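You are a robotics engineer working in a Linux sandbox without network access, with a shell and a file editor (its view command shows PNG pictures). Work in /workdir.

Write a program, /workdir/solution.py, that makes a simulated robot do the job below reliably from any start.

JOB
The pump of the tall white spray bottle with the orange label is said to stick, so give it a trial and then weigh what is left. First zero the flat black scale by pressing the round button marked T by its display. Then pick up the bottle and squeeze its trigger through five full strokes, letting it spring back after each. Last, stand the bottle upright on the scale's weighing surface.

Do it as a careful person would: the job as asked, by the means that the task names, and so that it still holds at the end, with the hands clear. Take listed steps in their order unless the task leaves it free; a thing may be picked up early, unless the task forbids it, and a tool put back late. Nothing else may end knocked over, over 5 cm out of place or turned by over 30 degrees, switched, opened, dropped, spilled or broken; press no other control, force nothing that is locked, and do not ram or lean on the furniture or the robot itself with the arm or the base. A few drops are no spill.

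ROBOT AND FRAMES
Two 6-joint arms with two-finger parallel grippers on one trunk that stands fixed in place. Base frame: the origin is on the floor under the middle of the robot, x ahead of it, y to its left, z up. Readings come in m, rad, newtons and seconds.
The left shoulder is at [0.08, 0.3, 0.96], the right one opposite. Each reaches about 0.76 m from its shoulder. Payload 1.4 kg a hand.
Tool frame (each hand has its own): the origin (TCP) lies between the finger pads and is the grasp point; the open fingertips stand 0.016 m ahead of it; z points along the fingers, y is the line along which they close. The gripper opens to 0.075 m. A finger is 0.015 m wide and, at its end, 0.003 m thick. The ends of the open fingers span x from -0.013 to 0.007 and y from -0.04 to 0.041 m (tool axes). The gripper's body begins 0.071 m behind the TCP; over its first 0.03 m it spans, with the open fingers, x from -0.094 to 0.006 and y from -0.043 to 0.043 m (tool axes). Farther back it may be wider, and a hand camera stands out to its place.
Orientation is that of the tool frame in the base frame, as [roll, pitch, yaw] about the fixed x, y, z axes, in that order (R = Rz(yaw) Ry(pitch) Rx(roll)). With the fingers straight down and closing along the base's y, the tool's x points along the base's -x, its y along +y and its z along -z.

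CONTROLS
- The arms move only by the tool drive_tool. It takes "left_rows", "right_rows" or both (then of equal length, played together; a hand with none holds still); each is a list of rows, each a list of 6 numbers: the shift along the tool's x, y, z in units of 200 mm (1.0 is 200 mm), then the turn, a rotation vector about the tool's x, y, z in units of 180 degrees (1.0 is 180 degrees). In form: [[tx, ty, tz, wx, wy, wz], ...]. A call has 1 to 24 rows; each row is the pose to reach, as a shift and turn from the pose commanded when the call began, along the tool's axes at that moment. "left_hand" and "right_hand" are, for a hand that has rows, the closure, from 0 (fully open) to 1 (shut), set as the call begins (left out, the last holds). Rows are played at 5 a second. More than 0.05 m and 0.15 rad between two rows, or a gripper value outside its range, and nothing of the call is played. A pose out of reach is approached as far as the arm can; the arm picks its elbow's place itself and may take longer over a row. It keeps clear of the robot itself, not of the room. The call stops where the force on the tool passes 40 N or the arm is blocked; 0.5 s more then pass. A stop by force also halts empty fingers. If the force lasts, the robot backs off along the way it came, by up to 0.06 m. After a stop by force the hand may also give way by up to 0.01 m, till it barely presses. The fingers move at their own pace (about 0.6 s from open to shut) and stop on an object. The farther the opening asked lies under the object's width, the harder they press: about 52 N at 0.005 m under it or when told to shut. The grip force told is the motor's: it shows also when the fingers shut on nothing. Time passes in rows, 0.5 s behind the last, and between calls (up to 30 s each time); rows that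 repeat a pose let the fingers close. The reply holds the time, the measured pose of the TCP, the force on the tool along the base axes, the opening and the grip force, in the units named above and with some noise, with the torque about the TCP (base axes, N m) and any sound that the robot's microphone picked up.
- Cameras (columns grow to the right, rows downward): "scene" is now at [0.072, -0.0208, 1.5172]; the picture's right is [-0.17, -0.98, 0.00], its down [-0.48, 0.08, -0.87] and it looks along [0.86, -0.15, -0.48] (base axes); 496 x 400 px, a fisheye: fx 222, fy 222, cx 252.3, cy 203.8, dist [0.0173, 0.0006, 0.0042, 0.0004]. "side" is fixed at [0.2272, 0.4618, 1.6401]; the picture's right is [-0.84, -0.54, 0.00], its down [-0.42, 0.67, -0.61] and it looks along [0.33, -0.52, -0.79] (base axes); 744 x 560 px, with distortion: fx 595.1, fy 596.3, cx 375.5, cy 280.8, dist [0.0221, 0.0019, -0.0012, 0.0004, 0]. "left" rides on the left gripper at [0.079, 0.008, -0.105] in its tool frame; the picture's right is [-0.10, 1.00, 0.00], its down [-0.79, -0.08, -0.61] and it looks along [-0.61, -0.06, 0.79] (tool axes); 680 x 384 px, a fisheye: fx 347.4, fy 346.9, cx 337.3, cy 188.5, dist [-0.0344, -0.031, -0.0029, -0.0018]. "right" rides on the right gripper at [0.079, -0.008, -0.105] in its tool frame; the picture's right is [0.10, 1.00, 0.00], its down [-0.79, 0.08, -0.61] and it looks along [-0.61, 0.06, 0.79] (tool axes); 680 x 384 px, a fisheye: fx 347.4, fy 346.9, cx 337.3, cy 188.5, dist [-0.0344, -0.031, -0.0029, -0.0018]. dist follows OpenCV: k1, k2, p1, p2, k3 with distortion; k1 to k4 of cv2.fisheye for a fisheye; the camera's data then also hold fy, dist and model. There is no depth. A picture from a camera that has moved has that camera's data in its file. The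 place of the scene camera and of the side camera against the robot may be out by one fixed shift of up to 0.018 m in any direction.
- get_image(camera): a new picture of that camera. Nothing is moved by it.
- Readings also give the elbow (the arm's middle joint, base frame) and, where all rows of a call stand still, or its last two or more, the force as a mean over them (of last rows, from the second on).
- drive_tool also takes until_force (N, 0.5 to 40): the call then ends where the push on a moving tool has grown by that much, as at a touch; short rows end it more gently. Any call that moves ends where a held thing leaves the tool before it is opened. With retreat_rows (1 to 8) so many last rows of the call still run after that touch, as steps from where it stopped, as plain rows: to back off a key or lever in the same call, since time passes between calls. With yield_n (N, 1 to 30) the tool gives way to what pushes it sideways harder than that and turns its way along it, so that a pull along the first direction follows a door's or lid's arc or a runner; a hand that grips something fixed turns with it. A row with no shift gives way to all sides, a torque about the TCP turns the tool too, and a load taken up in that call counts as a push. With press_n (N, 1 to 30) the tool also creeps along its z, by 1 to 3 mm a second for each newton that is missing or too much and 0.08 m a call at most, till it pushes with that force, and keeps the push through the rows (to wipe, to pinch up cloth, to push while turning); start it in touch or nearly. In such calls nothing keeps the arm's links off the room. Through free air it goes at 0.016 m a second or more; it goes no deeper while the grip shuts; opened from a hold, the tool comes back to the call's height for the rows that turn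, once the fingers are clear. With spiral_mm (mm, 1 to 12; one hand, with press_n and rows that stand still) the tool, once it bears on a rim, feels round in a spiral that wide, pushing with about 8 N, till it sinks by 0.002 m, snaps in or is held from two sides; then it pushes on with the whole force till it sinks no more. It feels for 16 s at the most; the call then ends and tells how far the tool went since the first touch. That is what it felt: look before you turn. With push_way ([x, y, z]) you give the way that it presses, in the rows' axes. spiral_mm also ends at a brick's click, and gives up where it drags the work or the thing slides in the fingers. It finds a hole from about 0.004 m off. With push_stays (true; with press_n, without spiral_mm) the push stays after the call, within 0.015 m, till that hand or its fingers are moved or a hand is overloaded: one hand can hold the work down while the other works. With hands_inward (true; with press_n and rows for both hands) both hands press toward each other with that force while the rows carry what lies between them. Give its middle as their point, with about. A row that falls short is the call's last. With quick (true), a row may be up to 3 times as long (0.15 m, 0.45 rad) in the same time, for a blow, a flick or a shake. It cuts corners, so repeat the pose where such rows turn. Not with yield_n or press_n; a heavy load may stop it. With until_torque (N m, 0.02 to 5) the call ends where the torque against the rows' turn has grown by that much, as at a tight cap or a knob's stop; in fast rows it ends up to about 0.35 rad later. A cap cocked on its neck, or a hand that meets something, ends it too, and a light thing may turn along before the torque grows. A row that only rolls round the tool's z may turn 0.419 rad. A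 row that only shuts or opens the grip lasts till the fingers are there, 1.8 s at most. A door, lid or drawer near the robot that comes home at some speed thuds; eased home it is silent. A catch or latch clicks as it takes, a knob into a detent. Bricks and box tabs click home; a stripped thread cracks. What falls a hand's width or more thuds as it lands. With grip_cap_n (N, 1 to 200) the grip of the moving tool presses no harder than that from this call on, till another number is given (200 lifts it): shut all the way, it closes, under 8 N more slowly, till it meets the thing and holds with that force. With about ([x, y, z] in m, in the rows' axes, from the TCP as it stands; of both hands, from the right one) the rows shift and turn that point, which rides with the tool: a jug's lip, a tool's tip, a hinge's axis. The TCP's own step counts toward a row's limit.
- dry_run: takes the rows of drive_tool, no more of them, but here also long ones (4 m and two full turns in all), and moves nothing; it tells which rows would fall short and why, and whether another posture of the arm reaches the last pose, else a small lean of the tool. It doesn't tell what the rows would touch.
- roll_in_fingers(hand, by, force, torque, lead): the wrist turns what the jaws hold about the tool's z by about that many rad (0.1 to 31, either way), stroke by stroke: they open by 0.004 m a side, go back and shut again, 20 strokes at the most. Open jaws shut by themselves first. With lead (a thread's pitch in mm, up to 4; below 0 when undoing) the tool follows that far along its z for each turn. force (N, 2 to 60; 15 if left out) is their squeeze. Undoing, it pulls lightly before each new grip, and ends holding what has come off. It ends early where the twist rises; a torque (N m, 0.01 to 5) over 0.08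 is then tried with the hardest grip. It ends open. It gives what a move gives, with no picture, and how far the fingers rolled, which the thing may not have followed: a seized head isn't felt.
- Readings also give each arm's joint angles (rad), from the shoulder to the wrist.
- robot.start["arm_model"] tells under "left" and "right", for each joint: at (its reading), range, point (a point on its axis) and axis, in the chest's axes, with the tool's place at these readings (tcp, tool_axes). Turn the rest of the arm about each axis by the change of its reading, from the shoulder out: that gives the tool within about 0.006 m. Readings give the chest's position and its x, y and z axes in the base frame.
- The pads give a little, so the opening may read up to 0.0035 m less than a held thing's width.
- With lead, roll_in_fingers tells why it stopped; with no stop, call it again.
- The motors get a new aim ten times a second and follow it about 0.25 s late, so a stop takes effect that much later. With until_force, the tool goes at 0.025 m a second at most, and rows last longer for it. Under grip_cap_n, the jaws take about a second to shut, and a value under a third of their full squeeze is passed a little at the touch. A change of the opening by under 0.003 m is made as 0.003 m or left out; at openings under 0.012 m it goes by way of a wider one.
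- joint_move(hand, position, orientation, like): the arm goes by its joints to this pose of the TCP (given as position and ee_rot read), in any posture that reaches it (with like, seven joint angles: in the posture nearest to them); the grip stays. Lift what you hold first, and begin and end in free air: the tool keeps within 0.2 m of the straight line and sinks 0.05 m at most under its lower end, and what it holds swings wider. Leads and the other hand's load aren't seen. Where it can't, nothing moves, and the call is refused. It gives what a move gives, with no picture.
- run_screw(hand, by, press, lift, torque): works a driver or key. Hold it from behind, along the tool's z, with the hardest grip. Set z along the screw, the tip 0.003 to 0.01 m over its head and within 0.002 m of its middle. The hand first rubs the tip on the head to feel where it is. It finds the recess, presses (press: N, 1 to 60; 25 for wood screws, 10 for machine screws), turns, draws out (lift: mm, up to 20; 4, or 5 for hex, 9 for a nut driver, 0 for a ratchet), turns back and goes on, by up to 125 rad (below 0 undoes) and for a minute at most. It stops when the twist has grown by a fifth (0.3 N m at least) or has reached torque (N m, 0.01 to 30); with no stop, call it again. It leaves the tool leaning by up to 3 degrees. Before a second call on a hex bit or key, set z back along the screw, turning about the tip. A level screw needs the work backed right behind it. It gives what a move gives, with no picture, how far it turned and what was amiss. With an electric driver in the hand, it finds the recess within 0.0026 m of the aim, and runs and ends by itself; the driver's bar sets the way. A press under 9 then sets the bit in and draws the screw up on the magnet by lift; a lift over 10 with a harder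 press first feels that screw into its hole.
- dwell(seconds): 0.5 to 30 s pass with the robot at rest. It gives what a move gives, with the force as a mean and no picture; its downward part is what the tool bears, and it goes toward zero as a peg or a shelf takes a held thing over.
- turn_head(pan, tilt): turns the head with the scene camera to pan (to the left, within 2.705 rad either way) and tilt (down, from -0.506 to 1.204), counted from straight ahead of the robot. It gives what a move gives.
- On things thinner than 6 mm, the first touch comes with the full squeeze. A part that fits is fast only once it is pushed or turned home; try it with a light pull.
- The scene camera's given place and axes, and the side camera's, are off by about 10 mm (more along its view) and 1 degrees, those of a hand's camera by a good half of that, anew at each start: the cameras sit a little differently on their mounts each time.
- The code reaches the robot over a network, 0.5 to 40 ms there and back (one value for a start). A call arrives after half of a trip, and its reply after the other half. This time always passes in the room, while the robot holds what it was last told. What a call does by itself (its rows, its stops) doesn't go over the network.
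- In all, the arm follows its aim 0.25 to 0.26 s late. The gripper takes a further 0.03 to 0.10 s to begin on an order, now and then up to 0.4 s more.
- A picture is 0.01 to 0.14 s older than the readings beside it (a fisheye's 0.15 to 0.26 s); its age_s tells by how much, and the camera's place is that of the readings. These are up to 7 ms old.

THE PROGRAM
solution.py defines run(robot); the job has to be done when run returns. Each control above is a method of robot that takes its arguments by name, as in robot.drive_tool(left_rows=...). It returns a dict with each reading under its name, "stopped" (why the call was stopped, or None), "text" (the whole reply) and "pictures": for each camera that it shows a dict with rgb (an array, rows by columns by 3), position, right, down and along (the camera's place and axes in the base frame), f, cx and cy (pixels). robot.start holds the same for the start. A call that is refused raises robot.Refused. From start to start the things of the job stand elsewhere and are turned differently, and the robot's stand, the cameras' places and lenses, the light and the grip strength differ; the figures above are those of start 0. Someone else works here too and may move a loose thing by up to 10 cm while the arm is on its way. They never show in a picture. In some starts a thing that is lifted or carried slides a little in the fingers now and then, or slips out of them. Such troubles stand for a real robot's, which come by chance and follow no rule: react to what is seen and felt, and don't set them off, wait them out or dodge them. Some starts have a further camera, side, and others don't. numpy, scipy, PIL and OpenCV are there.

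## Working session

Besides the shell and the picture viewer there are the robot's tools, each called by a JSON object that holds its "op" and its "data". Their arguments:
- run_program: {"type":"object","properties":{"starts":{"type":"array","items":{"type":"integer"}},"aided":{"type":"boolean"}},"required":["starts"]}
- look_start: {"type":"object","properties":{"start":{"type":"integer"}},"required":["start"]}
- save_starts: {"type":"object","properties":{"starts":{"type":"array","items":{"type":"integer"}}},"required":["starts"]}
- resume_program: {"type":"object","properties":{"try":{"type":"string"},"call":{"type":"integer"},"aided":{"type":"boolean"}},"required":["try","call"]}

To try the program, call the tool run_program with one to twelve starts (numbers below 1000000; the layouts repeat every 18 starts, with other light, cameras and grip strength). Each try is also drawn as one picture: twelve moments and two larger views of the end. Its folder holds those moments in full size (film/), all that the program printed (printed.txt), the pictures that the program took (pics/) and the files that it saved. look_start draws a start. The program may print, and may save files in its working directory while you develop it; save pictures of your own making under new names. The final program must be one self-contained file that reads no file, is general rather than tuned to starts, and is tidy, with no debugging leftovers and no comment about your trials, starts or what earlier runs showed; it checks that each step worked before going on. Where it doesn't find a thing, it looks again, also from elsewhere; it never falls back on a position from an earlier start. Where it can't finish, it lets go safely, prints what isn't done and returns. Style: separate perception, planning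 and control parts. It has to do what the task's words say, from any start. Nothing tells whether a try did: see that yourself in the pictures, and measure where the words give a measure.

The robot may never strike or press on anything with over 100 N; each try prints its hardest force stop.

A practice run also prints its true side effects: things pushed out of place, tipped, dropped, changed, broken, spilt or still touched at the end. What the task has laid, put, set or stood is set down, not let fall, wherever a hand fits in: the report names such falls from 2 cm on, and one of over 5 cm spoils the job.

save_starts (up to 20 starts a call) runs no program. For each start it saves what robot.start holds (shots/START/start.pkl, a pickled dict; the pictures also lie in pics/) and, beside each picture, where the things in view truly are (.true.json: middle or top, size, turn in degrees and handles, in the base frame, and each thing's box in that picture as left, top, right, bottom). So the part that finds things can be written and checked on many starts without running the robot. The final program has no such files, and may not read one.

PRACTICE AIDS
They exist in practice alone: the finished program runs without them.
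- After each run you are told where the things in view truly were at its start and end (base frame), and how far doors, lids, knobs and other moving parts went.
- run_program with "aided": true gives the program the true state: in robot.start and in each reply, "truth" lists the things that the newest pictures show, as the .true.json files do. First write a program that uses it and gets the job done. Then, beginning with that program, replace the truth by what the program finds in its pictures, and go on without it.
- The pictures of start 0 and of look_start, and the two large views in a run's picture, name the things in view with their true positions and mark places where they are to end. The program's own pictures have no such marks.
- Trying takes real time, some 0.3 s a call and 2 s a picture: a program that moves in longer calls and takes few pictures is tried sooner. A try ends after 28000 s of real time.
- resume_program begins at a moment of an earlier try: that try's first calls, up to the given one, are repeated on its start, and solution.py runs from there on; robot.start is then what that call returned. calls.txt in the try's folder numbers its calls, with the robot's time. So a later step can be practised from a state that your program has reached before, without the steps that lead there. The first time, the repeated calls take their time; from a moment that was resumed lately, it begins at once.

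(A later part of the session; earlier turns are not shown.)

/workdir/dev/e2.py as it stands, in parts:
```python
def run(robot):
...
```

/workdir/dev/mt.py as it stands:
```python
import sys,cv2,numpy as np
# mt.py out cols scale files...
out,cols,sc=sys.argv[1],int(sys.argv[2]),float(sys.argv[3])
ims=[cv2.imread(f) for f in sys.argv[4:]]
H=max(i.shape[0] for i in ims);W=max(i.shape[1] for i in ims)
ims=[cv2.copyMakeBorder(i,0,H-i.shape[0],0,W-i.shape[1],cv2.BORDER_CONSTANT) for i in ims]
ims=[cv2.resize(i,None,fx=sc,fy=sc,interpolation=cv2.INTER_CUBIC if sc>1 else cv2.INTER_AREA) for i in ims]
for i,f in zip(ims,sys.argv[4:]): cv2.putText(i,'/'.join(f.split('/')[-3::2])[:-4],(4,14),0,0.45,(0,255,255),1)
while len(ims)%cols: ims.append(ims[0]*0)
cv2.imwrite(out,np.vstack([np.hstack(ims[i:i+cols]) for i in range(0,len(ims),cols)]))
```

{"op": "run_program", "data": {"starts": [0,3,4,5,9,17], "aided": true}}

```text
start 0: the program ran to its end; ended at 37 s after 37 calls; force stops 0; side effects: none; picture: runs/003_start0/film.png
truly, at the start (base frame, m): parts scale tare button middle [0.579, 0.045, 0.879], slid to -0.0 (shut 0.0, open 0.002); spray bottle middle [0.587, -0.079, 0.995], turned 82.0 degrees; spray bottle trigger middle [0.582, -0.116, 1.085], turned to -0.0 degrees (shut 0.0, open 20.0); parts scale pan top [0.683, 0.1, 0.878], turned -90.0 degrees; big nut middle [0.6, 0.48, 0.864], turned -50.0 degrees; parts scale middle [0.665, 0.1, 0.869], turned -90.0 degrees; long bolt middle [0.641, 0.531, 0.865], turned 20.0 degrees; big nut middle [0.692, 0.505, 0.864], turned -70.0 degrees; big nut middle [0.71, 0.485, 0.864], turned -90.0 degrees; long bolt middle [0.697, 0.568, 0.865], turned -138.0 degrees; right workbench drawer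 middle [0.779, -0.369, 0.735], slid to 0.0 (shut 0.0, open 0.544); wire brush middle [0.806, 0.27, 0.88], turned -88.0 degrees; long bolt middle [0.748, 0.518, 0.865], turned -98.0 degrees; left workbench drawer middle [0.779, 0.369, 0.735], slid to 0.0 (shut 0.0, open 0.544); vice jaw middle [0.535, 0.7, 0.93], slid to 0.0 (shut 0.0, open 0.08); cross screwdriver middle [0.825, -0.38, 0.875], turned 98.0 degrees
truly, at the end (base frame, m): parts scale tare button middle [0.579, 0.045, 0.879], slid to -0.0 (shut 0.0, open 0.002); spray bottle middle [0.587, -0.079, 0.995], turned 82.0 degrees; spray bottle trigger middle [0.582, -0.116, 1.085], turned to -0.0 degrees (shut 0.0, open 20.0); parts scale pan top [0.683, 0.1, 0.878], turned -90.0 degrees; hammer middle [0.848, -0.09, 0.876], turned -93.0 degrees; parts scale middle [0.665, 0.1, 0.869], turned -90.0 degrees; cross screwdriver middle [0.825, -0.38, 0.875], turned 98.0 degrees; big nut middle [0.6, 0.48, 0.864], turned -50.0 degrees; right workbench drawer middle [0.779, -0.369, 0.735], slid to 0.0 (shut 0.0, open 0.544); long bolt middle [0.641, 0.531, 0.865], turned 20.0 degrees
truly, parts that move: parts scale tare button slides from 0 (shut) to 2 (open) mm: -0 at the start, -0 to -0 on the way, -0 at the end; spray bottle trigger turns from 0 (shut) to 20 (open) degrees: -0 at the start, -0 to -0 on the way, -0 at the end; right workbench drawer slides from 0 (shut) to 544 (open) mm: 0 at the start, 0 to 0 on the way, 0 at the end; left workbench drawer slides from 0 (shut) to 544 (open) mm: 0 at the start, 0 to 0 on the way, 0 at the end; vice jaw slides from 0 (shut) to 80 (open) mm: 0 at the start, 0 to 0 on the way, 0 at the end; vice screw bar turns from 0 (shut) to 200 (open) degrees: 0 at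 the start, 0 to 0 on the way, 0 at the end; bracket bolt turns from 0 (shut) to 200 (open) degrees: 0 at the start, 0 to 0 on the way, 0 at the end; started nail slides from 0 (shut) to 24 (open) mm: 0 at the start, 0 to 0 on the way, 0 at the end
t=9.9 left p=[0.5799 0.0462 0.9937] err [0.9 1.2 2.7] [ 0.2 -0.5  0.9] F=[-6.3, 2.9, -2.2] open=0.0749 g=0.1
t=11.4 left p=[0.5804 0.0444 0.9533] err [ 1.4 -0.6  2.3] [-0.   0.1 -0.1] F=[2.6, -0.9, 1.9] open=0.0 g=40.4
t=13.0 left p=[0.5764 0.0465 0.915 ] err [-2.6  1.5 -6. ] [ 0.2  0.5 -0.2] F=[1.1, -1.2, 0.6] open=0.0 g=39.8
t=18.4 right p=[ 0.3977 -0.1611  1.0639] err [-4.9 -4.8 -6.1] [-0.4  0.3 -0.7] F=[-2.6, -1.8, -1.6] open=0.0749 g=0.1
t=20.6 right p=[ 0.4472 -0.0306  1.0655] err [3.5 3.9 5.5] [ 0.4 -0.6  0.8] F=[-2.5, -5.3, -2.7] open=0.0749 g=0.1
t=22.1 right p=[ 0.4913 -0.0473  1.0642] err [-0.2  2.   4.2] [ 0.3 -0.4 -0.3] F=[0.6, 0.6, 1.1] open=0.0749 g=0.0
t=23.5 right p=[ 0.4808 -0.048   0.9774] err [ -1.1  -1.6 -12.6] [-1.5  0.8  0.1] F=[-0.4, 0.3, -2.0] open=0.0749 g=0.1
t=26.8 right p=[ 0.4491 -0.1331  1.0672] err [0.4 3.9 7.2] [ 0.7 -0.8 -0. ] F=[1.5, 2.6, -0.9] open=0.0749 g=0.2
t=28.3 right p=[ 0.4922 -0.1192  1.067 ] err [-2.6 -1.5  7. ] [ 0.1 -0.2 -0.1] F=[-2.9, 0.1, 2.4] open=0.0749 g=0.1
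t=29.6 right p=[ 0.4845 -0.1247  0.9892] err [-1.1 -3.2 -0.8] [ 0.2 -0.2  0.1] F=[-3.2, -0.1, -1.5] open=0.0749 g=0.0
t=32.9 right p=[ 0.5129 -0.2137  1.0579] err [-5.4 -1.3 -2.1] [-0.6  0.1 -0.4] F=[-5.6, 2.5, -2.3] open=0.0749 g=0.0
t=34.5 right p=[ 0.5432 -0.1716  1.0642] err [ 2.  -3.7  4.2] [ 0.1 -0.6  0.1] F=[-0.8, -1.0, 1.2] open=0.0749 g=0.0
t=35.8 right p=[ 0.5343 -0.1759  0.9791] err [ -2.3   0.9 -10.9] [ 0.6  1.5 -0. ] F=[0.6, -0.1, -2.4] open=0.0749 g=0.0

start 3: the program ran to its end; ended at 37 s after 37 calls; force stops 0; side effects: none; picture: runs/003_start3/film.png
truly, at the start (base frame, m): parts scale tare button middle [0.579, 0.095, 0.879], slid to -0.0 (shut 0.0, open 0.002); spray bottle middle [0.614, -0.205, 0.995], turned 176.0 degrees; spray bottle trigger middle [0.651, -0.208, 1.085], turned to -0.0 degrees (shut 0.0, open 20.0); parts scale pan top [0.683, 0.15, 0.878], turned -90.0 degrees; big nut middle [0.6, 0.53, 0.864], turned -50.0 degrees; parts scale middle [0.665, 0.15, 0.869], turned -90.0 degrees; long bolt middle [0.641, 0.581, 0.865], turned 20.0 degrees; big nut middle [0.692, 0.555, 0.864], turned -70.0 degrees; big nut middle [0.71, 0.535, 0.864], turned -90.0 degrees; wire brush middle [0.806, 0.32, 0.88], turned -88.0 degrees; right workbench drawer middle [0.779, -0.319, 0.735], slid to 0.0 (shut 0.0, open 0.544); left workbench drawer middle [0.779, 0.419, 0.735], slid to 0.0 (shut 0.0, open 0.544); cross screwdriver middle [0.825, -0.33, 0.875], turned 98.0 degrees; long bolt middle [0.697, 0.618, 0.865], turned -138.0 degrees; long bolt middle [0.748, 0.568, 0.865], turned -98.0 degrees
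truly, at the end (base frame, m): parts scale tare button middle [0.579, 0.095, 0.879], slid to -0.0 (shut 0.0, open 0.002); spray bottle middle [0.614, -0.205, 0.995], turned 176.0 degrees; spray bottle trigger middle [0.651, -0.208, 1.085], turned to -0.0 degrees (shut 0.0, open 20.0); parts scale pan top [0.683, 0.15, 0.878], turned -90.0 degrees; cross screwdriver middle [0.825, -0.33, 0.875], turned 98.0 degrees; right workbench drawer middle [0.779, -0.319, 0.735], slid to 0.0 (shut 0.0, open 0.544); hammer middle [0.848, -0.04, 0.876], turned -93.0 degrees; parts scale middle [0.665, 0.15, 0.869], turned -90.0 degrees; sanding block middle [0.865, -0.525, 0.875], turned -114.0 degrees; spent battery tub middle [0.71, -0.69, 0.895], turned -90.0 degrees
truly, parts that move: parts scale tare button slides from 0 (shut) to 2 (open) mm: -0 at the start, -0 to -0 on the way, -0 at the end; spray bottle trigger turns from 0 (shut) to 20 (open) degrees: -0 at the start, -0 to -0 on the way, -0 at the end; right workbench drawer slides from 0 (shut) to 544 (open) mm: 0 at the start, 0 to 0 on the way, 0 at the end; left workbench drawer slides from 0 (shut) to 544 (open) mm: 0 at the start, 0 to 0 on the way, 0 at the end; bracket bolt turns from 0 (shut) to 200 (open) degrees: 0 at the start, 0 to 0 on the way, 0 at the end; started nail slides from 0 (shut) to 24 (open) mm: 0 at the start, 0 to 0 on the way, 0 at the end; started screw turns from 0 (shut) to 1656 (open) degrees: 0 at the start, 0 to 0 on the way, 0 at the end
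t=9.5 left p=[0.5803 0.0982 0.9976] err [1.3 3.2 6.6] [-0.2 -1.2  1. ] F=[-7.1, 3.0, -2.6] open=0.075 g=0.0
t=11.1 left p=[0.5791 0.0946 0.9544] err [ 0.1 -0.4  3.4] [-0.1  0.4 -0.3] F=[-0.3, -0.3, 1.4] open=0.0 g=36.8
t=12.7 left p=[0.5791 0.0947 0.9203] err [ 0.1 -0.3 -0.7] [ 0.   0.3 -0.3] F=[0.4, -0.3, 1.7] open=0.0 g=36.7
t=17.7 right p=[ 0.4139 -0.2398  1.0673] err [-3.  -1.  -2.7] [ 0.   0.2 -0.2] F=[-5.0, -1.4, -4.4] open=0.075 g=0.1
t=19.9 right p=[ 0.4854 -0.1285  1.0649] err [0.9 0.9 4.9] [ 0.2 -0.6  0.9] F=[-3.9, -6.4, -3.4] open=0.075 g=0.0
t=21.5 right p=[ 0.5282 -0.1514  1.0642] err [0.6 3.2 4.2] [ 0.4 -0.4 -0.4] F=[-1.0, 0.5, 0.9] open=0.075 g=0.0
t=22.9 right p=[ 0.5173 -0.1521  0.9817] err [-1.7 -2.5 -8.3] [-1.   0.8 -0.2] F=[-1.0, -0.5, -1.5] open=0.075 g=0.0
t=26.2 right p=[ 0.4654 -0.2299  1.0641] err [-0.8  0.5  4.1] [ 0.5 -1.  -0.5] F=[1.0, 0.4, -1.9] open=0.075 g=0.0
t=27.9 right p=[ 0.5142 -0.2208  1.0678] err [-1.2  1.1  7.8] [ 0.2 -0.4  0. ] F=[0.6, -0.4, 2.1] open=0.075 g=0.0
t=29.3 right p=[ 0.5031 -0.2239  0.9859] err [-2.5 -0.3 -4.1] [-0. -0. -0.] F=[-3.3, 0.4, 0.1] open=0.075 g=0.0
t=32.6 right p=[ 0.514  -0.3199  1.059 ] err [-3.  -0.4 -1. ] [-0.3  0.2 -0.3] F=[-5.2, 3.8, -3.0] open=0.075 g=0.0
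t=34.3 right p=[ 0.5501 -0.2841  1.0656] err [ 0.7 -2.8  5.6] [-0.1 -0.7  0.2] F=[0.1, -0.4, 2.4] open=0.075 g=0.1
t=35.7 right p=[ 0.5419 -0.2872  0.9827] err [-1.   1.7 -7.3] [ 0.5  1.  -0. ] F=[-0.8, 0.7, -1.1] open=0.075 g=0.1

start 4: the program ran to its end; ended at 36 s after 37 calls; force stops 0; side effects: none; picture: runs/003_start4/film.png
truly, at the start (base frame, m): parts scale tare button middle [0.529, 0.045, 0.879], slid to -0.0 (shut 0.0, open 0.002); spray bottle middle [0.566, -0.223, 0.995], turned 33.0 degrees; spray bottle trigger middle [0.535, -0.243, 1.085], turned to -0.0 degrees (shut 0.0, open 20.0); parts scale pan top [0.633, 0.1, 0.878], turned -90.0 degrees; big nut middle [0.55, 0.48, 0.864], turned -50.0 degrees; parts scale middle [0.615, 0.1, 0.869], turned -90.0 degrees; long bolt middle [0.591, 0.531, 0.865], turned 20.0 degrees; big nut middle [0.642, 0.505, 0.864], turned -70.0 degrees; big nut middle [0.66, 0.485, 0.864], turned -90.0 degrees; wire brush middle [0.756, 0.27, 0.88], turned -88.0 degrees; left workbench drawer middle [0.729, 0.369, 0.735], slid to 0.0 (shut 0.0, open 0.544); long bolt middle [0.647, 0.568, 0.865], turned -138.0 degrees; right workbench drawer middle [0.729, -0.369, 0.735], slid to 0.0 (shut 0.0, open 0.544); long bolt middle [0.698, 0.518, 0.865], turned -98.0 degrees; cross screwdriver middle [0.775, -0.38, 0.875], turned 98.0 degrees; hammer middle [0.798, -0.09, 0.876], turned -93.0 degrees
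truly, at the end (base frame, m): parts scale tare button middle [0.529, 0.045, 0.879], slid to -0.0 (shut 0.0, open 0.002); spray bottle middle [0.566, -0.223, 0.995], turned 33.0 degrees; spray bottle trigger middle [0.535, -0.243, 1.085], turned to -0.0 degrees (shut 0.0, open 20.0); parts scale pan top [0.633, 0.1, 0.878], turned -90.0 degrees; cross screwdriver middle [0.775, -0.38, 0.875], turned 98.0 degrees; parts scale middle [0.615, 0.1, 0.869], turned -90.0 degrees; long bolt middle [0.591, 0.531, 0.865], turned 20.0 degrees; hammer middle [0.798, -0.09, 0.876], turned -93.0 degrees; right workbench drawer middle [0.729, -0.369, 0.735], slid to 0.0 (shut 0.0, open 0.544); big nut middle [0.66, 0.485, 0.864], turned -90.0 degrees; vice screw bar middle [0.41, 0.7, 0.906], turned to 0.0 degrees (shut 0.0, open 200.0)
truly, parts that move: parts scale tare button slides from 0 (shut) to 2 (open) mm: -0 at the start, -0 to -0 on the way, -0 at the end; spray bottle trigger turns from 0 (shut) to 20 (open) degrees: -0 at the start, -0 to -0 on the way, -0 at the end; left workbench drawer slides from 0 (shut) to 544 (open) mm: 0 at the start, 0 to 0 on the way, 0 at the end; right workbench drawer slides from 0 (shut) to 544 (open) mm: 0 at the start, 0 to 0 on the way, 0 at the end; vice jaw slides from 0 (shut) to 80 (open) mm: 0 at the start, 0 to 0 on the way, 0 at the end; vice screw bar turns from 0 (shut) to 200 (open) degrees: 0 at the start, 0 to 0 on the way, 0 at the end; bracket bolt turns from 0 (shut) to 200 (open) degrees: 0 at the start, 0 to 0 on the way, 0 at the end; started nail slides from 0 (shut) to 24 (open) mm: 0 at the start, 0 to 0 on the way, 0 at the end
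t=9.4 left p=[0.5316 0.0472 0.9975] err [2.6 2.2 6.5] [-0.5 -0.8  0.6] F=[-4.2, 2.9, -2.8] open=0.075 g=0.1
t=11.0 left p=[0.5287 0.0445 0.9545] err [-0.3 -0.5  3.5] [ 0.3  0.2 -0.2] F=[1.8, -0.4, 2.5] open=0.0 g=41.5
t=12.5 left p=[0.5292 0.0438 0.9208] err [ 0.2 -1.2 -0.2] [-0.  -0.2 -0.1] F=[0.3, 0.7, 0.7] open=0.0 g=41.3
t=17.2 right p=[ 0.3656 -0.2517  1.0661] err [-2.7  1.4 -3.9] [0.1 0.4 0.3] F=[-1.8, -0.3, -1.5] open=0.075 g=0.1
t=19.3 right p=[ 0.4392 -0.1473  1.0635] err [ 1.3 -2.3  3.5] [ 0.2 -0.2  0.3] F=[-1.0, -3.9, -2.1] open=0.075 g=0.1
t=20.9 right p=[ 0.48   -0.1683  1.0642] err [-0.6  2.7  4.2] [ 0.4 -0.6 -0.3] F=[1.5, 2.1, 1.3] open=0.075 g=0.2
t=22.3 right p=[ 0.4723 -0.1665  0.9905] err [ 0.2 -0.7  0.5] [-0.7 -0.3 -0.2] F=[-2.1, -1.8, -0.7] open=0.075 g=0.0
t=25.6 right p=[ 0.4163 -0.2463  1.0651] err [-1.4 -0.7  5.1] [ 0.9 -1.3 -1.2] F=[1.8, 0.9, 0.8] open=0.075 g=0.1
t=27.1 right p=[ 0.4658 -0.2376  1.0621] err [-1.3  0.4  2.1] [-0.1  0.2  0.5] F=[-0.9, 0.2, 2.0] open=0.075 g=0.1
t=28.5 right p=[ 0.4542 -0.2395  0.9881] err [-3.1  0.  -1.9] [-0.2 -0.2  0.5] F=[-3.6, 0.2, -0.8] open=0.075 g=0.1
t=31.9 right p=[ 0.4664 -0.3346  1.0611] err [-0.5  1.   1.1] [ 0.2  0.  -0.2] F=[-3.2, 4.0, -2.4] open=0.075 g=0.0
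t=33.5 right p=[ 0.5022 -0.3008  1.0639] err [ 2.3 -2.7  3.9] [-0.2 -0.7 -0.2] F=[1.4, -0.3, 0.5] open=0.075 g=0.1
t=34.8 right p=[ 0.491  -0.3035  0.9885] err [-2.3  2.1 -1.5] [ 0.6 -0.1  0.4] F=[-2.5, 1.3, 0.0] open=0.075 g=0.0

start 5: the program ran to its end; ended at 37 s after 37 calls; force stops 0; side effects: none; picture: runs/003_start5/film.png
truly, at the start (base frame, m): parts scale tare button middle [0.529, 0.095, 0.879], slid to -0.0 (shut 0.0, open 0.002); spray bottle middle [0.642, -0.155, 0.995], turned -162.0 degrees; spray bottle trigger middle [0.677, -0.144, 1.085], turned to -0.0 degrees (shut 0.0, open 20.0); parts scale pan top [0.633, 0.15, 0.878], turned -90.0 degrees; parts scale middle [0.615, 0.15, 0.869], turned -90.0 degrees; big nut middle [0.55, 0.53, 0.864], turned -50.0 degrees; long bolt middle [0.591, 0.581, 0.865], turned 20.0 degrees; big nut middle [0.66, 0.535, 0.864], turned -90.0 degrees; big nut middle [0.642, 0.555, 0.864], turned -70.0 degrees; wire brush middle [0.756, 0.32, 0.88], turned -88.0 degrees; right workbench drawer middle [0.729, -0.319, 0.735], slid to 0.0 (shut 0.0, open 0.544); left workbench drawer middle [0.729, 0.419, 0.735], slid to 0.0 (shut 0.0, open 0.544); cross screwdriver middle [0.775, -0.33, 0.875], turned 98.0 degrees; long bolt middle [0.698, 0.568, 0.865], turned -98.0 degrees; long bolt middle [0.647, 0.618, 0.865], turned -138.0 degrees; hammer middle [0.798, -0.04, 0.876], turned -93.0 degrees
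truly, at the end (base frame, m): parts scale tare button middle [0.529, 0.095, 0.879], slid to -0.0 (shut 0.0, open 0.002); spray bottle middle [0.642, -0.155, 0.995], turned -162.0 degrees; spray bottle trigger middle [0.677, -0.144, 1.085], turned to -0.0 degrees (shut 0.0, open 20.0); parts scale pan top [0.633, 0.15, 0.878], turned -90.0 degrees; cross screwdriver middle [0.775, -0.33, 0.875], turned 98.0 degrees; hammer middle [0.798, -0.04, 0.876], turned -93.0 degrees; right workbench drawer middle [0.729, -0.319, 0.735], slid to 0.0 (shut 0.0, open 0.544); parts scale middle [0.615, 0.15, 0.869], turned -90.0 degrees; big nut middle [0.55, 0.53, 0.864], turned -50.0 degrees; steel parts dish middle [0.9, -0.3, 0.881], turned -90.0 degrees; sanding block middle [0.815, -0.525, 0.875], turned -114.0 degrees; started screw middle [0.9, -0.09, 0.902], turned to 0.0 degrees (shut 0.0, open 1656.0); long bolt middle [0.591, 0.581, 0.865], turned 20.0 degrees; big nut middle [0.642, 0.555, 0.864], turned -70.0 degrees
truly, parts that move: parts scale tare button slides from 0 (shut) to 2 (open) mm: -0 at the start, -0 to -0 on the way, -0 at the end; spray bottle trigger turns from 0 (shut) to 20 (open) degrees: -0 at the start, -0 to -0 on the way, -0 at the end; right workbench drawer slides from 0 (shut) to 544 (open) mm: 0 at the start, 0 to 0 on the way, 0 at the end; left workbench drawer slides from 0 (shut) to 544 (open) mm: 0 at the start, 0 to 0 on the way, 0 at the end; vice screw bar turns from 0 (shut) to 200 (open) degrees: 0 at the start, 0 to 0 on the way, 0 at the end; bracket bolt turns from 0 (shut) to 200 (open) degrees: 0 at the start, 0 to 0 on the way, 0 at the end; started nail slides from 0 (shut) to 24 (open) mm: 0 at the start, 0 to 0 on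 the way, 0 at the end; started screw turns from 0 (shut) to 1656 (open) degrees: 0 at the start, 0 to 0 on the way, 0 at the end
t=9.5 left p=[0.5294 0.0964 0.9963] err [0.4 1.4 5.3] [-0.1 -1.   0.7] F=[-4.3, 2.3, -1.3] open=0.075 g=0.0
t=11.1 left p=[0.5301 0.0935 0.9541] err [ 1.1 -1.5  3.1] [-0.   0.3 -0.2] F=[0.0, -0.5, 1.8] open=0.0 g=46.1
t=12.7 left p=[0.5291 0.0944 0.921 ] err [ 0.1 -0.6  0. ] [-0.3 -0.2 -0.1] F=[0.1, -0.5, 2.2] open=0.0 g=46.0
t=17.6 right p=[ 0.4472 -0.2063  1.0672] err [-0.7 -2.9 -2.8] [-0.   0.2 -0.7] F=[-4.3, -1.7, -4.3] open=0.075 g=0.0
t=19.8 right p=[ 0.5068 -0.0877  1.0638] err [-0.4  1.5  3.8] [ 0.1 -0.7  1. ] F=[-3.1, -5.0, -1.7] open=0.075 g=0.1
t=21.4 right p=[ 0.5519 -0.1091  1.063 ] err [-0.2  2.   3. ] [ 0.4  0.2 -0.3] F=[-1.4, -1.3, 1.3] open=0.075 g=0.0
t=22.8 right p=[ 0.5422 -0.1083  0.9815] err [-0.9 -1.5 -8.5] [-1.   0.3 -0.2] F=[-5.1, -4.3, -2.4] open=0.075 g=0.0
t=26.2 right p=[ 0.4971 -0.1915  1.0667] err [ 0.7 -0.2  6.7] [ 0.5 -1.2 -0.5] F=[2.0, 0.6, 0.0] open=0.075 g=0.1
t=27.8 right p=[ 0.5423 -0.1782  1.0649] err [-2.7  1.   4.9] [0.3 0.2 0.5] F=[-0.4, 1.0, 1.7] open=0.075 g=0.0
t=29.2 right p=[ 0.5333 -0.1822  0.9871] err [-2.  -0.6 -2.9] [-0.2 -0.4  0.1] F=[-4.5, 0.8, -0.9] open=0.075 g=0.2
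t=32.5 right p=[ 0.55   -0.2768  1.0573] err [-3.8 -0.5 -2.7] [-0.5  0.6 -0.3] F=[-3.2, 0.8, -0.6] open=0.075 g=0.0
t=34.1 right p=[ 0.5847 -0.2386  1.0653] err [ 1.5 -2.7  5.3] [ 0.1 -0.5  0.1] F=[3.0, -0.5, 0.7] open=0.075 g=0.1
t=35.5 right p=[ 0.5755 -0.2421  0.9826] err [-1.8  1.9 -7.4] [0.7 0.6 0.2] F=[-1.6, 0.4, -0.5] open=0.075 g=0.1

start 9: the program ran to its end; ended at 37 s after 37 calls; force stops 0; side effects: none; picture: runs/003_start9/film.png
truly, at the start (base frame, m): parts scale tare button middle [0.579, 0.095, 0.879], slid to -0.0 (shut 0.0, open 0.002); spray bottle middle [0.591, -0.103, 0.995], turned -137.0 degrees; spray bottle trigger middle [0.618, -0.078, 1.085], turned to -0.0 degrees (shut 0.0, open 20.0); parts scale pan top [0.683, 0.15, 0.878], turned -90.0 degrees; big nut middle [0.6, 0.53, 0.864], turned -50.0 degrees; parts scale middle [0.665, 0.15, 0.869], turned -90.0 degrees; long bolt middle [0.641, 0.581, 0.865], turned 20.0 degrees; big nut middle [0.692, 0.555, 0.864], turned -70.0 degrees; big nut middle [0.71, 0.535, 0.864], turned -90.0 degrees; wire brush middle [0.806, 0.32, 0.88], turned -88.0 degrees; right workbench drawer middle [0.779, -0.319, 0.735], slid to 0.0 (shut 0.0, open 0.544); left workbench drawer middle [0.779, 0.419, 0.735], slid to 0.0 (shut 0.0, open 0.544); cross screwdriver middle [0.825, -0.33, 0.875], turned 98.0 degrees; long bolt middle [0.697, 0.618, 0.865], turned -138.0 degrees; long bolt middle [0.748, 0.568, 0.865], turned -98.0 degrees
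truly, at the end (base frame, m): parts scale tare button middle [0.579, 0.095, 0.879], slid to -0.0 (shut 0.0, open 0.002); spray bottle middle [0.591, -0.103, 0.995], turned -137.0 degrees; spray bottle trigger middle [0.618, -0.078, 1.085], turned to -0.0 degrees (shut 0.0, open 20.0); parts scale pan top [0.683, 0.15, 0.878], turned -90.0 degrees; cross screwdriver middle [0.825, -0.33, 0.875], turned 98.0 degrees; hammer middle [0.848, -0.04, 0.876], turned -93.0 degrees; right workbench drawer middle [0.779, -0.319, 0.735], slid to 0.0 (shut 0.0, open 0.544); parts scale middle [0.665, 0.15, 0.869], turned -90.0 degrees
truly, parts that move: parts scale tare button slides from 0 (shut) to 2 (open) mm: -0 at the start, -0 to -0 on the way, -0 at the end; spray bottle trigger turns from 0 (shut) to 20 (open) degrees: -0 at the start, -0 to -0 on the way, -0 at the end; right workbench drawer slides from 0 (shut) to 544 (open) mm: 0 at the start, 0 to 0 on the way, 0 at the end; left workbench drawer slides from 0 (shut) to 544 (open) mm: 0 at the start, 0 to 0 on the way, 0 at the end; bracket bolt turns from 0 (shut) to 200 (open) degrees: 0 at the start, 0 to 0 on the way, 0 at the end; started nail slides from 0 (shut) to 24 (open) mm: 0 at the start, 0 to 0 on the way, 0 at the end; started screw turns from 0 (shut) to 1656 (open) degrees: 0 at the start, 0 to 0 on the way, 0 at the end
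t=9.4 left p=[0.5827 0.0984 0.9975] err [3.7 3.4 6.5] [-0.1 -1.4  1.1] F=[-7.6, 3.1, -3.5] open=0.0751 g=0.1
t=11.0 left p=[0.578  0.0951 0.9512] err [-1.   0.1  0.2] [ 0.3  0.5 -0.4] F=[2.0, -0.5, 1.5] open=0.0 g=41.4
t=12.5 left p=[0.5792 0.0946 0.9212] err [ 0.2 -0.4  0.2] [-0.1  0.  -0.2] F=[0.6, 0.4, 1.6] open=0.0 g=41.7
t=17.4 right p=[ 0.403  -0.1761  1.0662] err [-0.5 -3.5 -3.8] [-0.   0.5 -0.7] F=[-4.2, -1.9, -4.8] open=0.0751 g=0.1
t=19.6 right p=[ 0.4489 -0.0518  1.0643] err [-0.8  0.8  4.3] [ 0.4 -0.8  0.9] F=[-2.2, -3.2, -1.3] open=0.0751 g=0.1
t=21.2 right p=[ 0.4964 -0.0664  1.0652] err [-0.4  3.   5.2] [ 0.4 -0.6 -0.2] F=[-1.2, 0.5, 1.3] open=0.0751 g=0.1
t=22.5 right p=[ 0.4864 -0.0695  0.9809] err [-1.  -3.5 -9.1] [-1.2  1.  -0.2] F=[-3.9, -5.1, -1.1] open=0.0751 g=0.0
t=25.8 right p=[ 0.452  -0.1547  1.0661] err [1.6 0.5 6.1] [ 0.7 -0.9 -0.3] F=[2.0, 1.7, 0.2] open=0.0751 g=0.1
t=27.4 right p=[ 0.495 -0.139  1.065] err [-2.2 -1.2  5. ] [ 0.1 -0.2  0. ] F=[0.0, 1.3, 4.5] open=0.0751 g=0.0
t=28.8 right p=[ 0.4848 -0.1425  0.9857] err [-3.1 -1.2 -4.3] [-0.2  0.2  0.1] F=[-2.5, -0.5, -0.8] open=0.0751 g=0.0
t=32.2 right p=[ 0.5132 -0.2334  1.0592] err [-3.6 -0.  -0.8] [-0.2  0.1 -0.3] F=[-5.9, 3.8, -2.2] open=0.0751 g=0.0
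t=33.8 right p=[ 0.543  -0.1915  1.0656] err [ 1.5 -1.6  5.6] [ 0.1 -0.8  0.1] F=[0.4, -0.2, 1.8] open=0.0751 g=0.0
t=35.2 right p=[ 0.5342 -0.1983  0.982 ] err [-2.4  0.3 -8. ] [0.4 1.2 0.2] F=[0.0, 0.7, -2.2] open=0.0751 g=0.1

start 17: the program ran to its end; ended at 37 s after 35 calls; force stops 0; side effects: none; picture: runs/003_start17/film.png
truly, at the start (base frame, m): parts scale tare button middle [0.629, 0.045, 0.879], slid to -0.0 (shut 0.0, open 0.002); spray bottle middle [0.725, -0.04, 0.995], turned -175.0 degrees; spray bottle trigger middle [0.762, -0.037, 1.085], turned to -0.0 degrees (shut 0.0, open 20.0); parts scale pan top [0.733, 0.1, 0.878], turned -90.0 degrees; big nut middle [0.65, 0.48, 0.864], turned -50.0 degrees; long bolt middle [0.691, 0.531, 0.865], turned 20.0 degrees; parts scale middle [0.715, 0.1, 0.869], turned -90.0 degrees; big nut middle [0.742, 0.505, 0.864], turned -70.0 degrees; big nut middle [0.76, 0.485, 0.864], turned -90.0 degrees; long bolt middle [0.747, 0.568, 0.865], turned -138.0 degrees; vice jaw middle [0.585, 0.7, 0.93], slid to 0.0 (shut 0.0, open 0.08)
truly, at the end (base frame, m): parts scale tare button middle [0.629, 0.043, 0.879], slid to -0.0 (shut 0.0, open 0.002); spray bottle middle [0.725, -0.04, 0.995], turned -175.0 degrees; spray bottle trigger middle [0.762, -0.037, 1.085], turned to -0.0 degrees (shut 0.0, open 20.0); parts scale pan top [0.732, 0.099, 0.878], turned -89.0 degrees; hammer middle [0.898, -0.09, 0.876], turned -93.0 degrees; parts scale middle [0.714, 0.099, 0.869], turned -89.0 degrees; cross screwdriver middle [0.875, -0.38, 0.875], turned 98.0 degrees; started screw middle [1.0, -0.14, 0.902], turned to 0.0 degrees (shut 0.0, open 1656.0); right workbench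 drawer middle [0.829, -0.369, 0.735], slid to 0.0 (shut 0.0, open 0.544); pine batten middle [1.005, -0.08, 0.882], turned -95.0 degrees; big nut middle [0.65, 0.48, 0.864], turned -50.0 degrees; started nail middle [1.01, -0.02, 0.911], slid to 0.0 (shut 0.0, open 0.024); steel parts dish middle [1.0, -0.35, 0.881], turned -90.0 degrees
truly, parts that move: parts scale tare button slides from 0 (shut) to 2 (open) mm: -0 at the start, -0 to -0 on the way, -0 at the end; spray bottle trigger turns from 0 (shut) to 20 (open) degrees: -0 at the start, -0 to -0 on the way, -0 at the end; vice jaw slides from 0 (shut) to 80 (open) mm: 0 at the start, 0 to 0 on the way, 0 at the end; left workbench drawer slides from 0 (shut) to 544 (open) mm: 0 at the start, 0 to 0 on the way, 0 at the end; started screw turns from 0 (shut) to 1656 (open) degrees: 0 at the start, 0 to 0 on the way, 0 at the end; bracket bolt turns from 0 (shut) to 200 (open) degrees: 0 at the start, 0 to 0 on the way, 0 at the end; started nail slides from 0 (shut) to 24 (open) mm: 0 at the start, 0 to 0 on the way, 0 at the end; right workbench drawer slides from 0 (shut) to 544 (open) mm: 0 at the start, 0 to 0 on the way, 0 at the end
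t=9.8 left p=[0.6329 0.0476 0.965 ] err [ 3.9  2.6 14. ] [-0.6 -1.9  0.6] F=[-8.5, 4.4, -1.1] open=0.0 g=43.9
t=11.4 left p=[0.6213 0.0504 0.9044] err [ -7.7   5.4 -16.6] [1.6 3.3 0.2] F=[11.7, -5.2, 4.9] open=0.0 g=44.3
t=17.9 right p=[ 0.5375 -0.1153  1.0723] err [-1.2 -2.5  2.3] [ 0.2 -0.6 -0.5] F=[-6.2, -1.9, -3.1] open=0.075 g=0.0
t=20.0 right p=[0.5819 0.0107 1.0616] err [-1.   2.7  1.6] [0.1 0.4 1.1] F=[-2.7, -3.8, -2.9] open=0.075 g=0.0
t=21.5 right p=[ 0.6287 -0.0061  1.0708] err [-1.5  1.9 10.8] [ 1.1 -1.3 -0.2] F=[0.9, 1.1, 2.9] open=0.075 g=0.0
t=23.1 right p=[ 0.6187 -0.0077  0.9796] err [ -2.1  -2.9 -10.4] [-1.2  0.9 -0.1] F=[-4.9, -3.2, -0.7] open=0.075 g=0.1
t=26.3 right p=[ 0.5847 -0.0952  1.0623] err [-0.6 -0.6  2.3] [ 0.  -0.3 -0.6] F=[3.8, 2.6, 1.2] open=0.075 g=0.1
t=27.9 right p=[ 0.6275 -0.0765  1.071 ] err [-4.4 -0.1 11. ] [ 0.4 -0.3  0.5] F=[-0.5, 0.9, 2.0] open=0.075 g=0.2
t=29.2 right p=[ 0.6218 -0.0803  0.9867] err [-0.8 -0.2 -3.3] [ 0.2 -0.4 -0. ] F=[-4.3, -1.5, -0.7] open=0.075 g=0.0
t=32.7 right p=[ 0.6485 -0.1731  1.0651] err [-4.6 -1.5  5.1] [-0.7 -0.2 -0.4] F=[-1.6, 1.2, -1.1] open=0.075 g=0.1
t=34.2 right p=[ 0.6777 -0.1305  1.0684] err [ 0.6 -2.7  8.4] [ 0.5 -1.1  0.2] F=[0.2, 0.2, 1.6] open=0.075 g=0.1
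t=35.8 right p=[ 0.6687 -0.1362  0.9821] err [-3.6  0.3 -7.9] [0.3 1.2 0.1] F=[-8.0, -0.6, -1.0] open=0.075 g=0.1
```

```bash
cd /workdir; ls runs/003_start0/pics/*.png | xargs -n1 basename | tr '\n' ' '; python3 dev/mt.py v/a.png 3 0.9 $(ls runs/003_start{0,4,17}/pics/*left.png | grep -v 000_ | awk 'NR!=1 && NR!=5') $(ls runs/003_start5/pics/*left.png | tail -3)
```

```text
000_left.png 000_right.png 000_scene.png 000_side.png 005_scene.png 006_right.png 007_left.png 009_left.png 012_left.png 014_left.png 018_right.png 020_right.png 023_right.png 025_right.png 028_right.png 031_right.png 033_right.png 036_right.png 039_right.png 041_right.png 043_scene.png 
```

View /workdir/v/a.png

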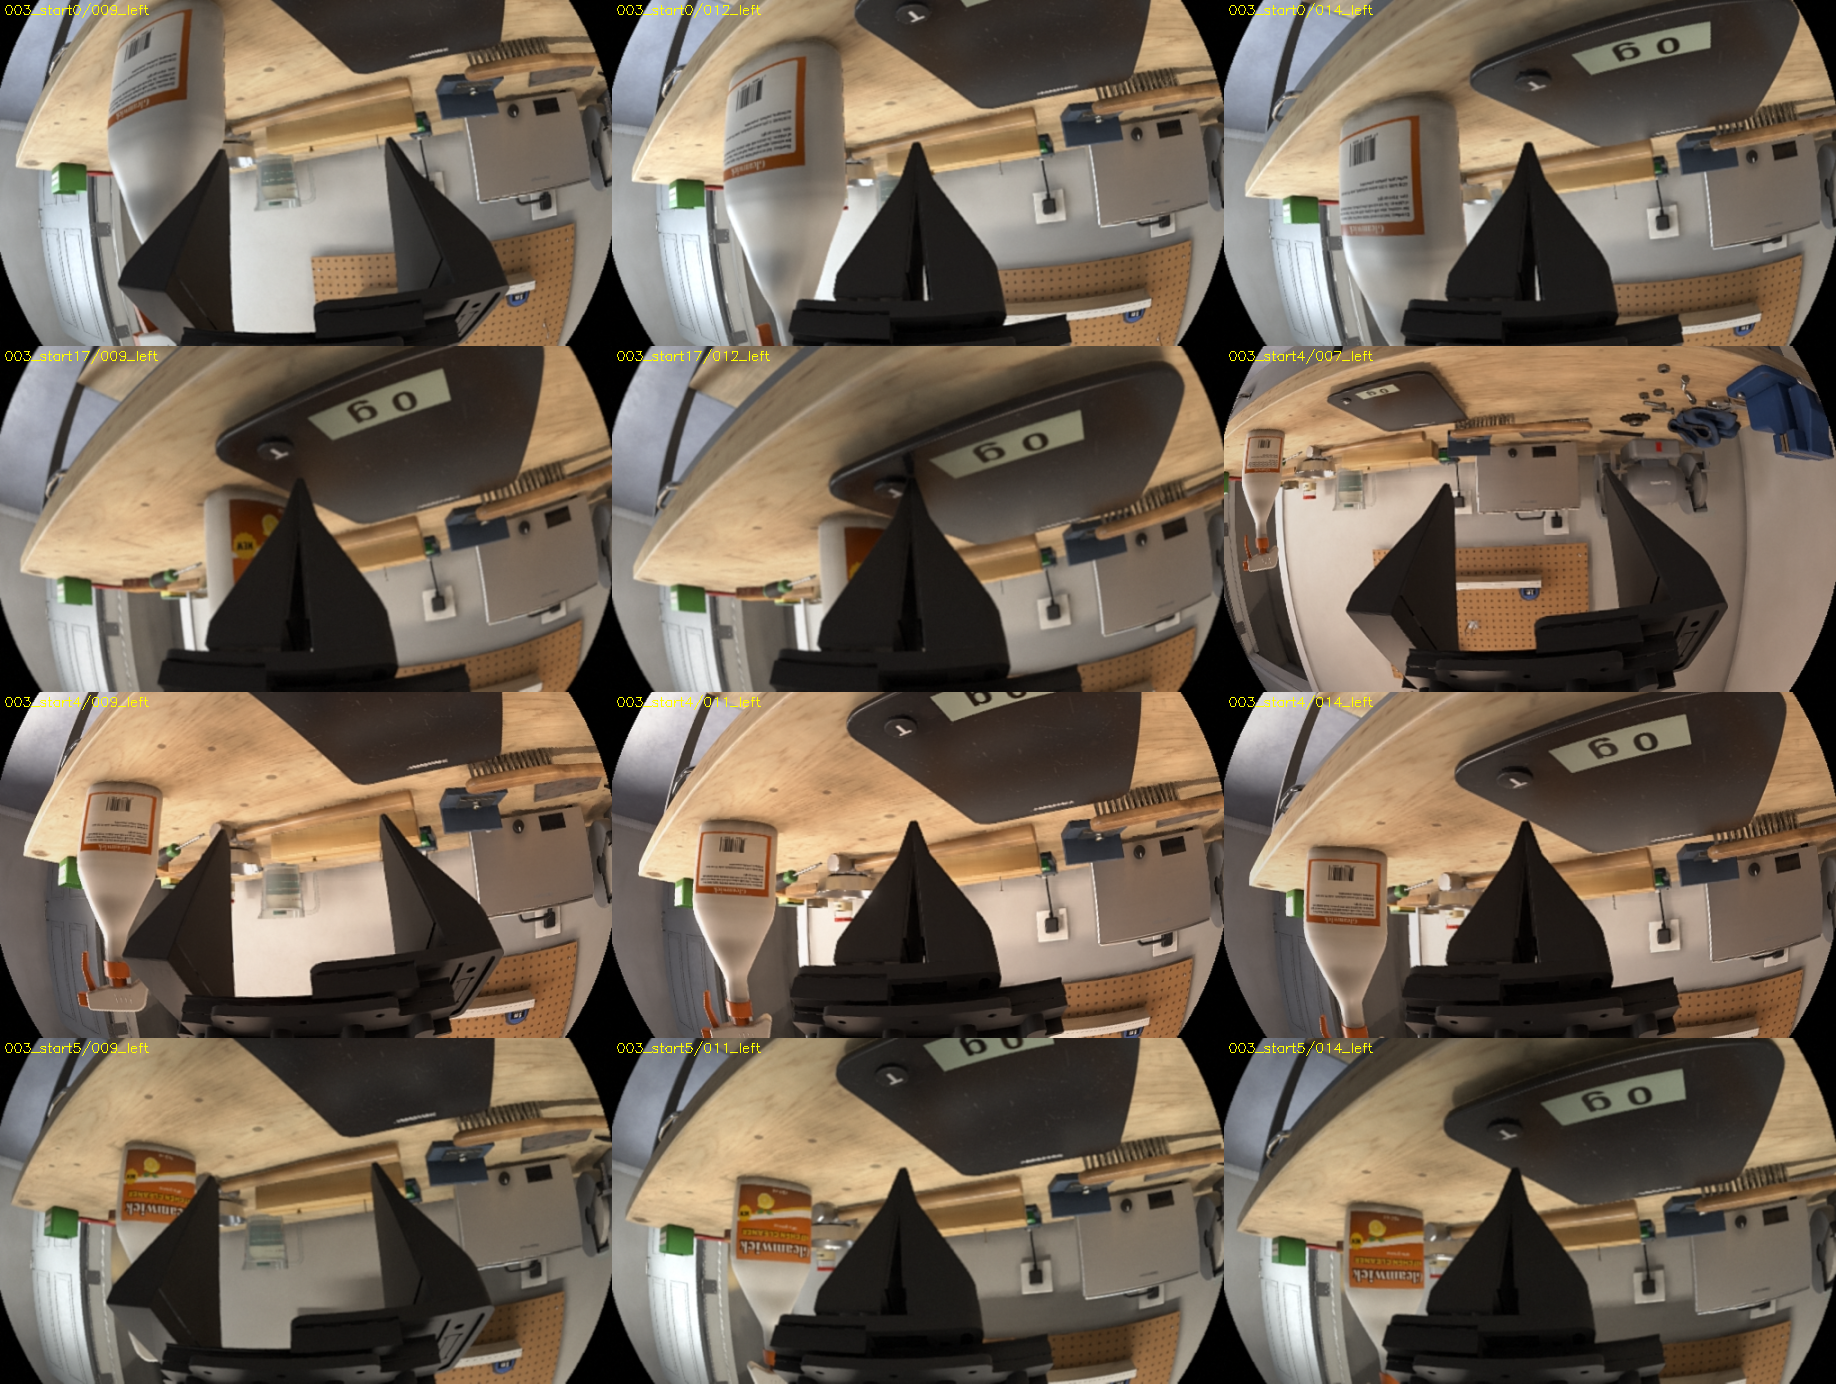

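```bash
cd /workdir; python3 - <<'E'
import glob,subprocess
fs=[]
for s,idx in((0,(0,5,6)),(4,(0,2,9)),(5,(0,5,6)),(17,(0,2,8))):
    f=sorted(glob.glob(f'runs/003_start{s}/pics/*right.png'))[2:]
    fs+=[f[i] for i in idx]
subprocess.run(['python3','dev/mt.py','v/a.png','3','0.9']+fs)
E
```

```text
(no output)
```

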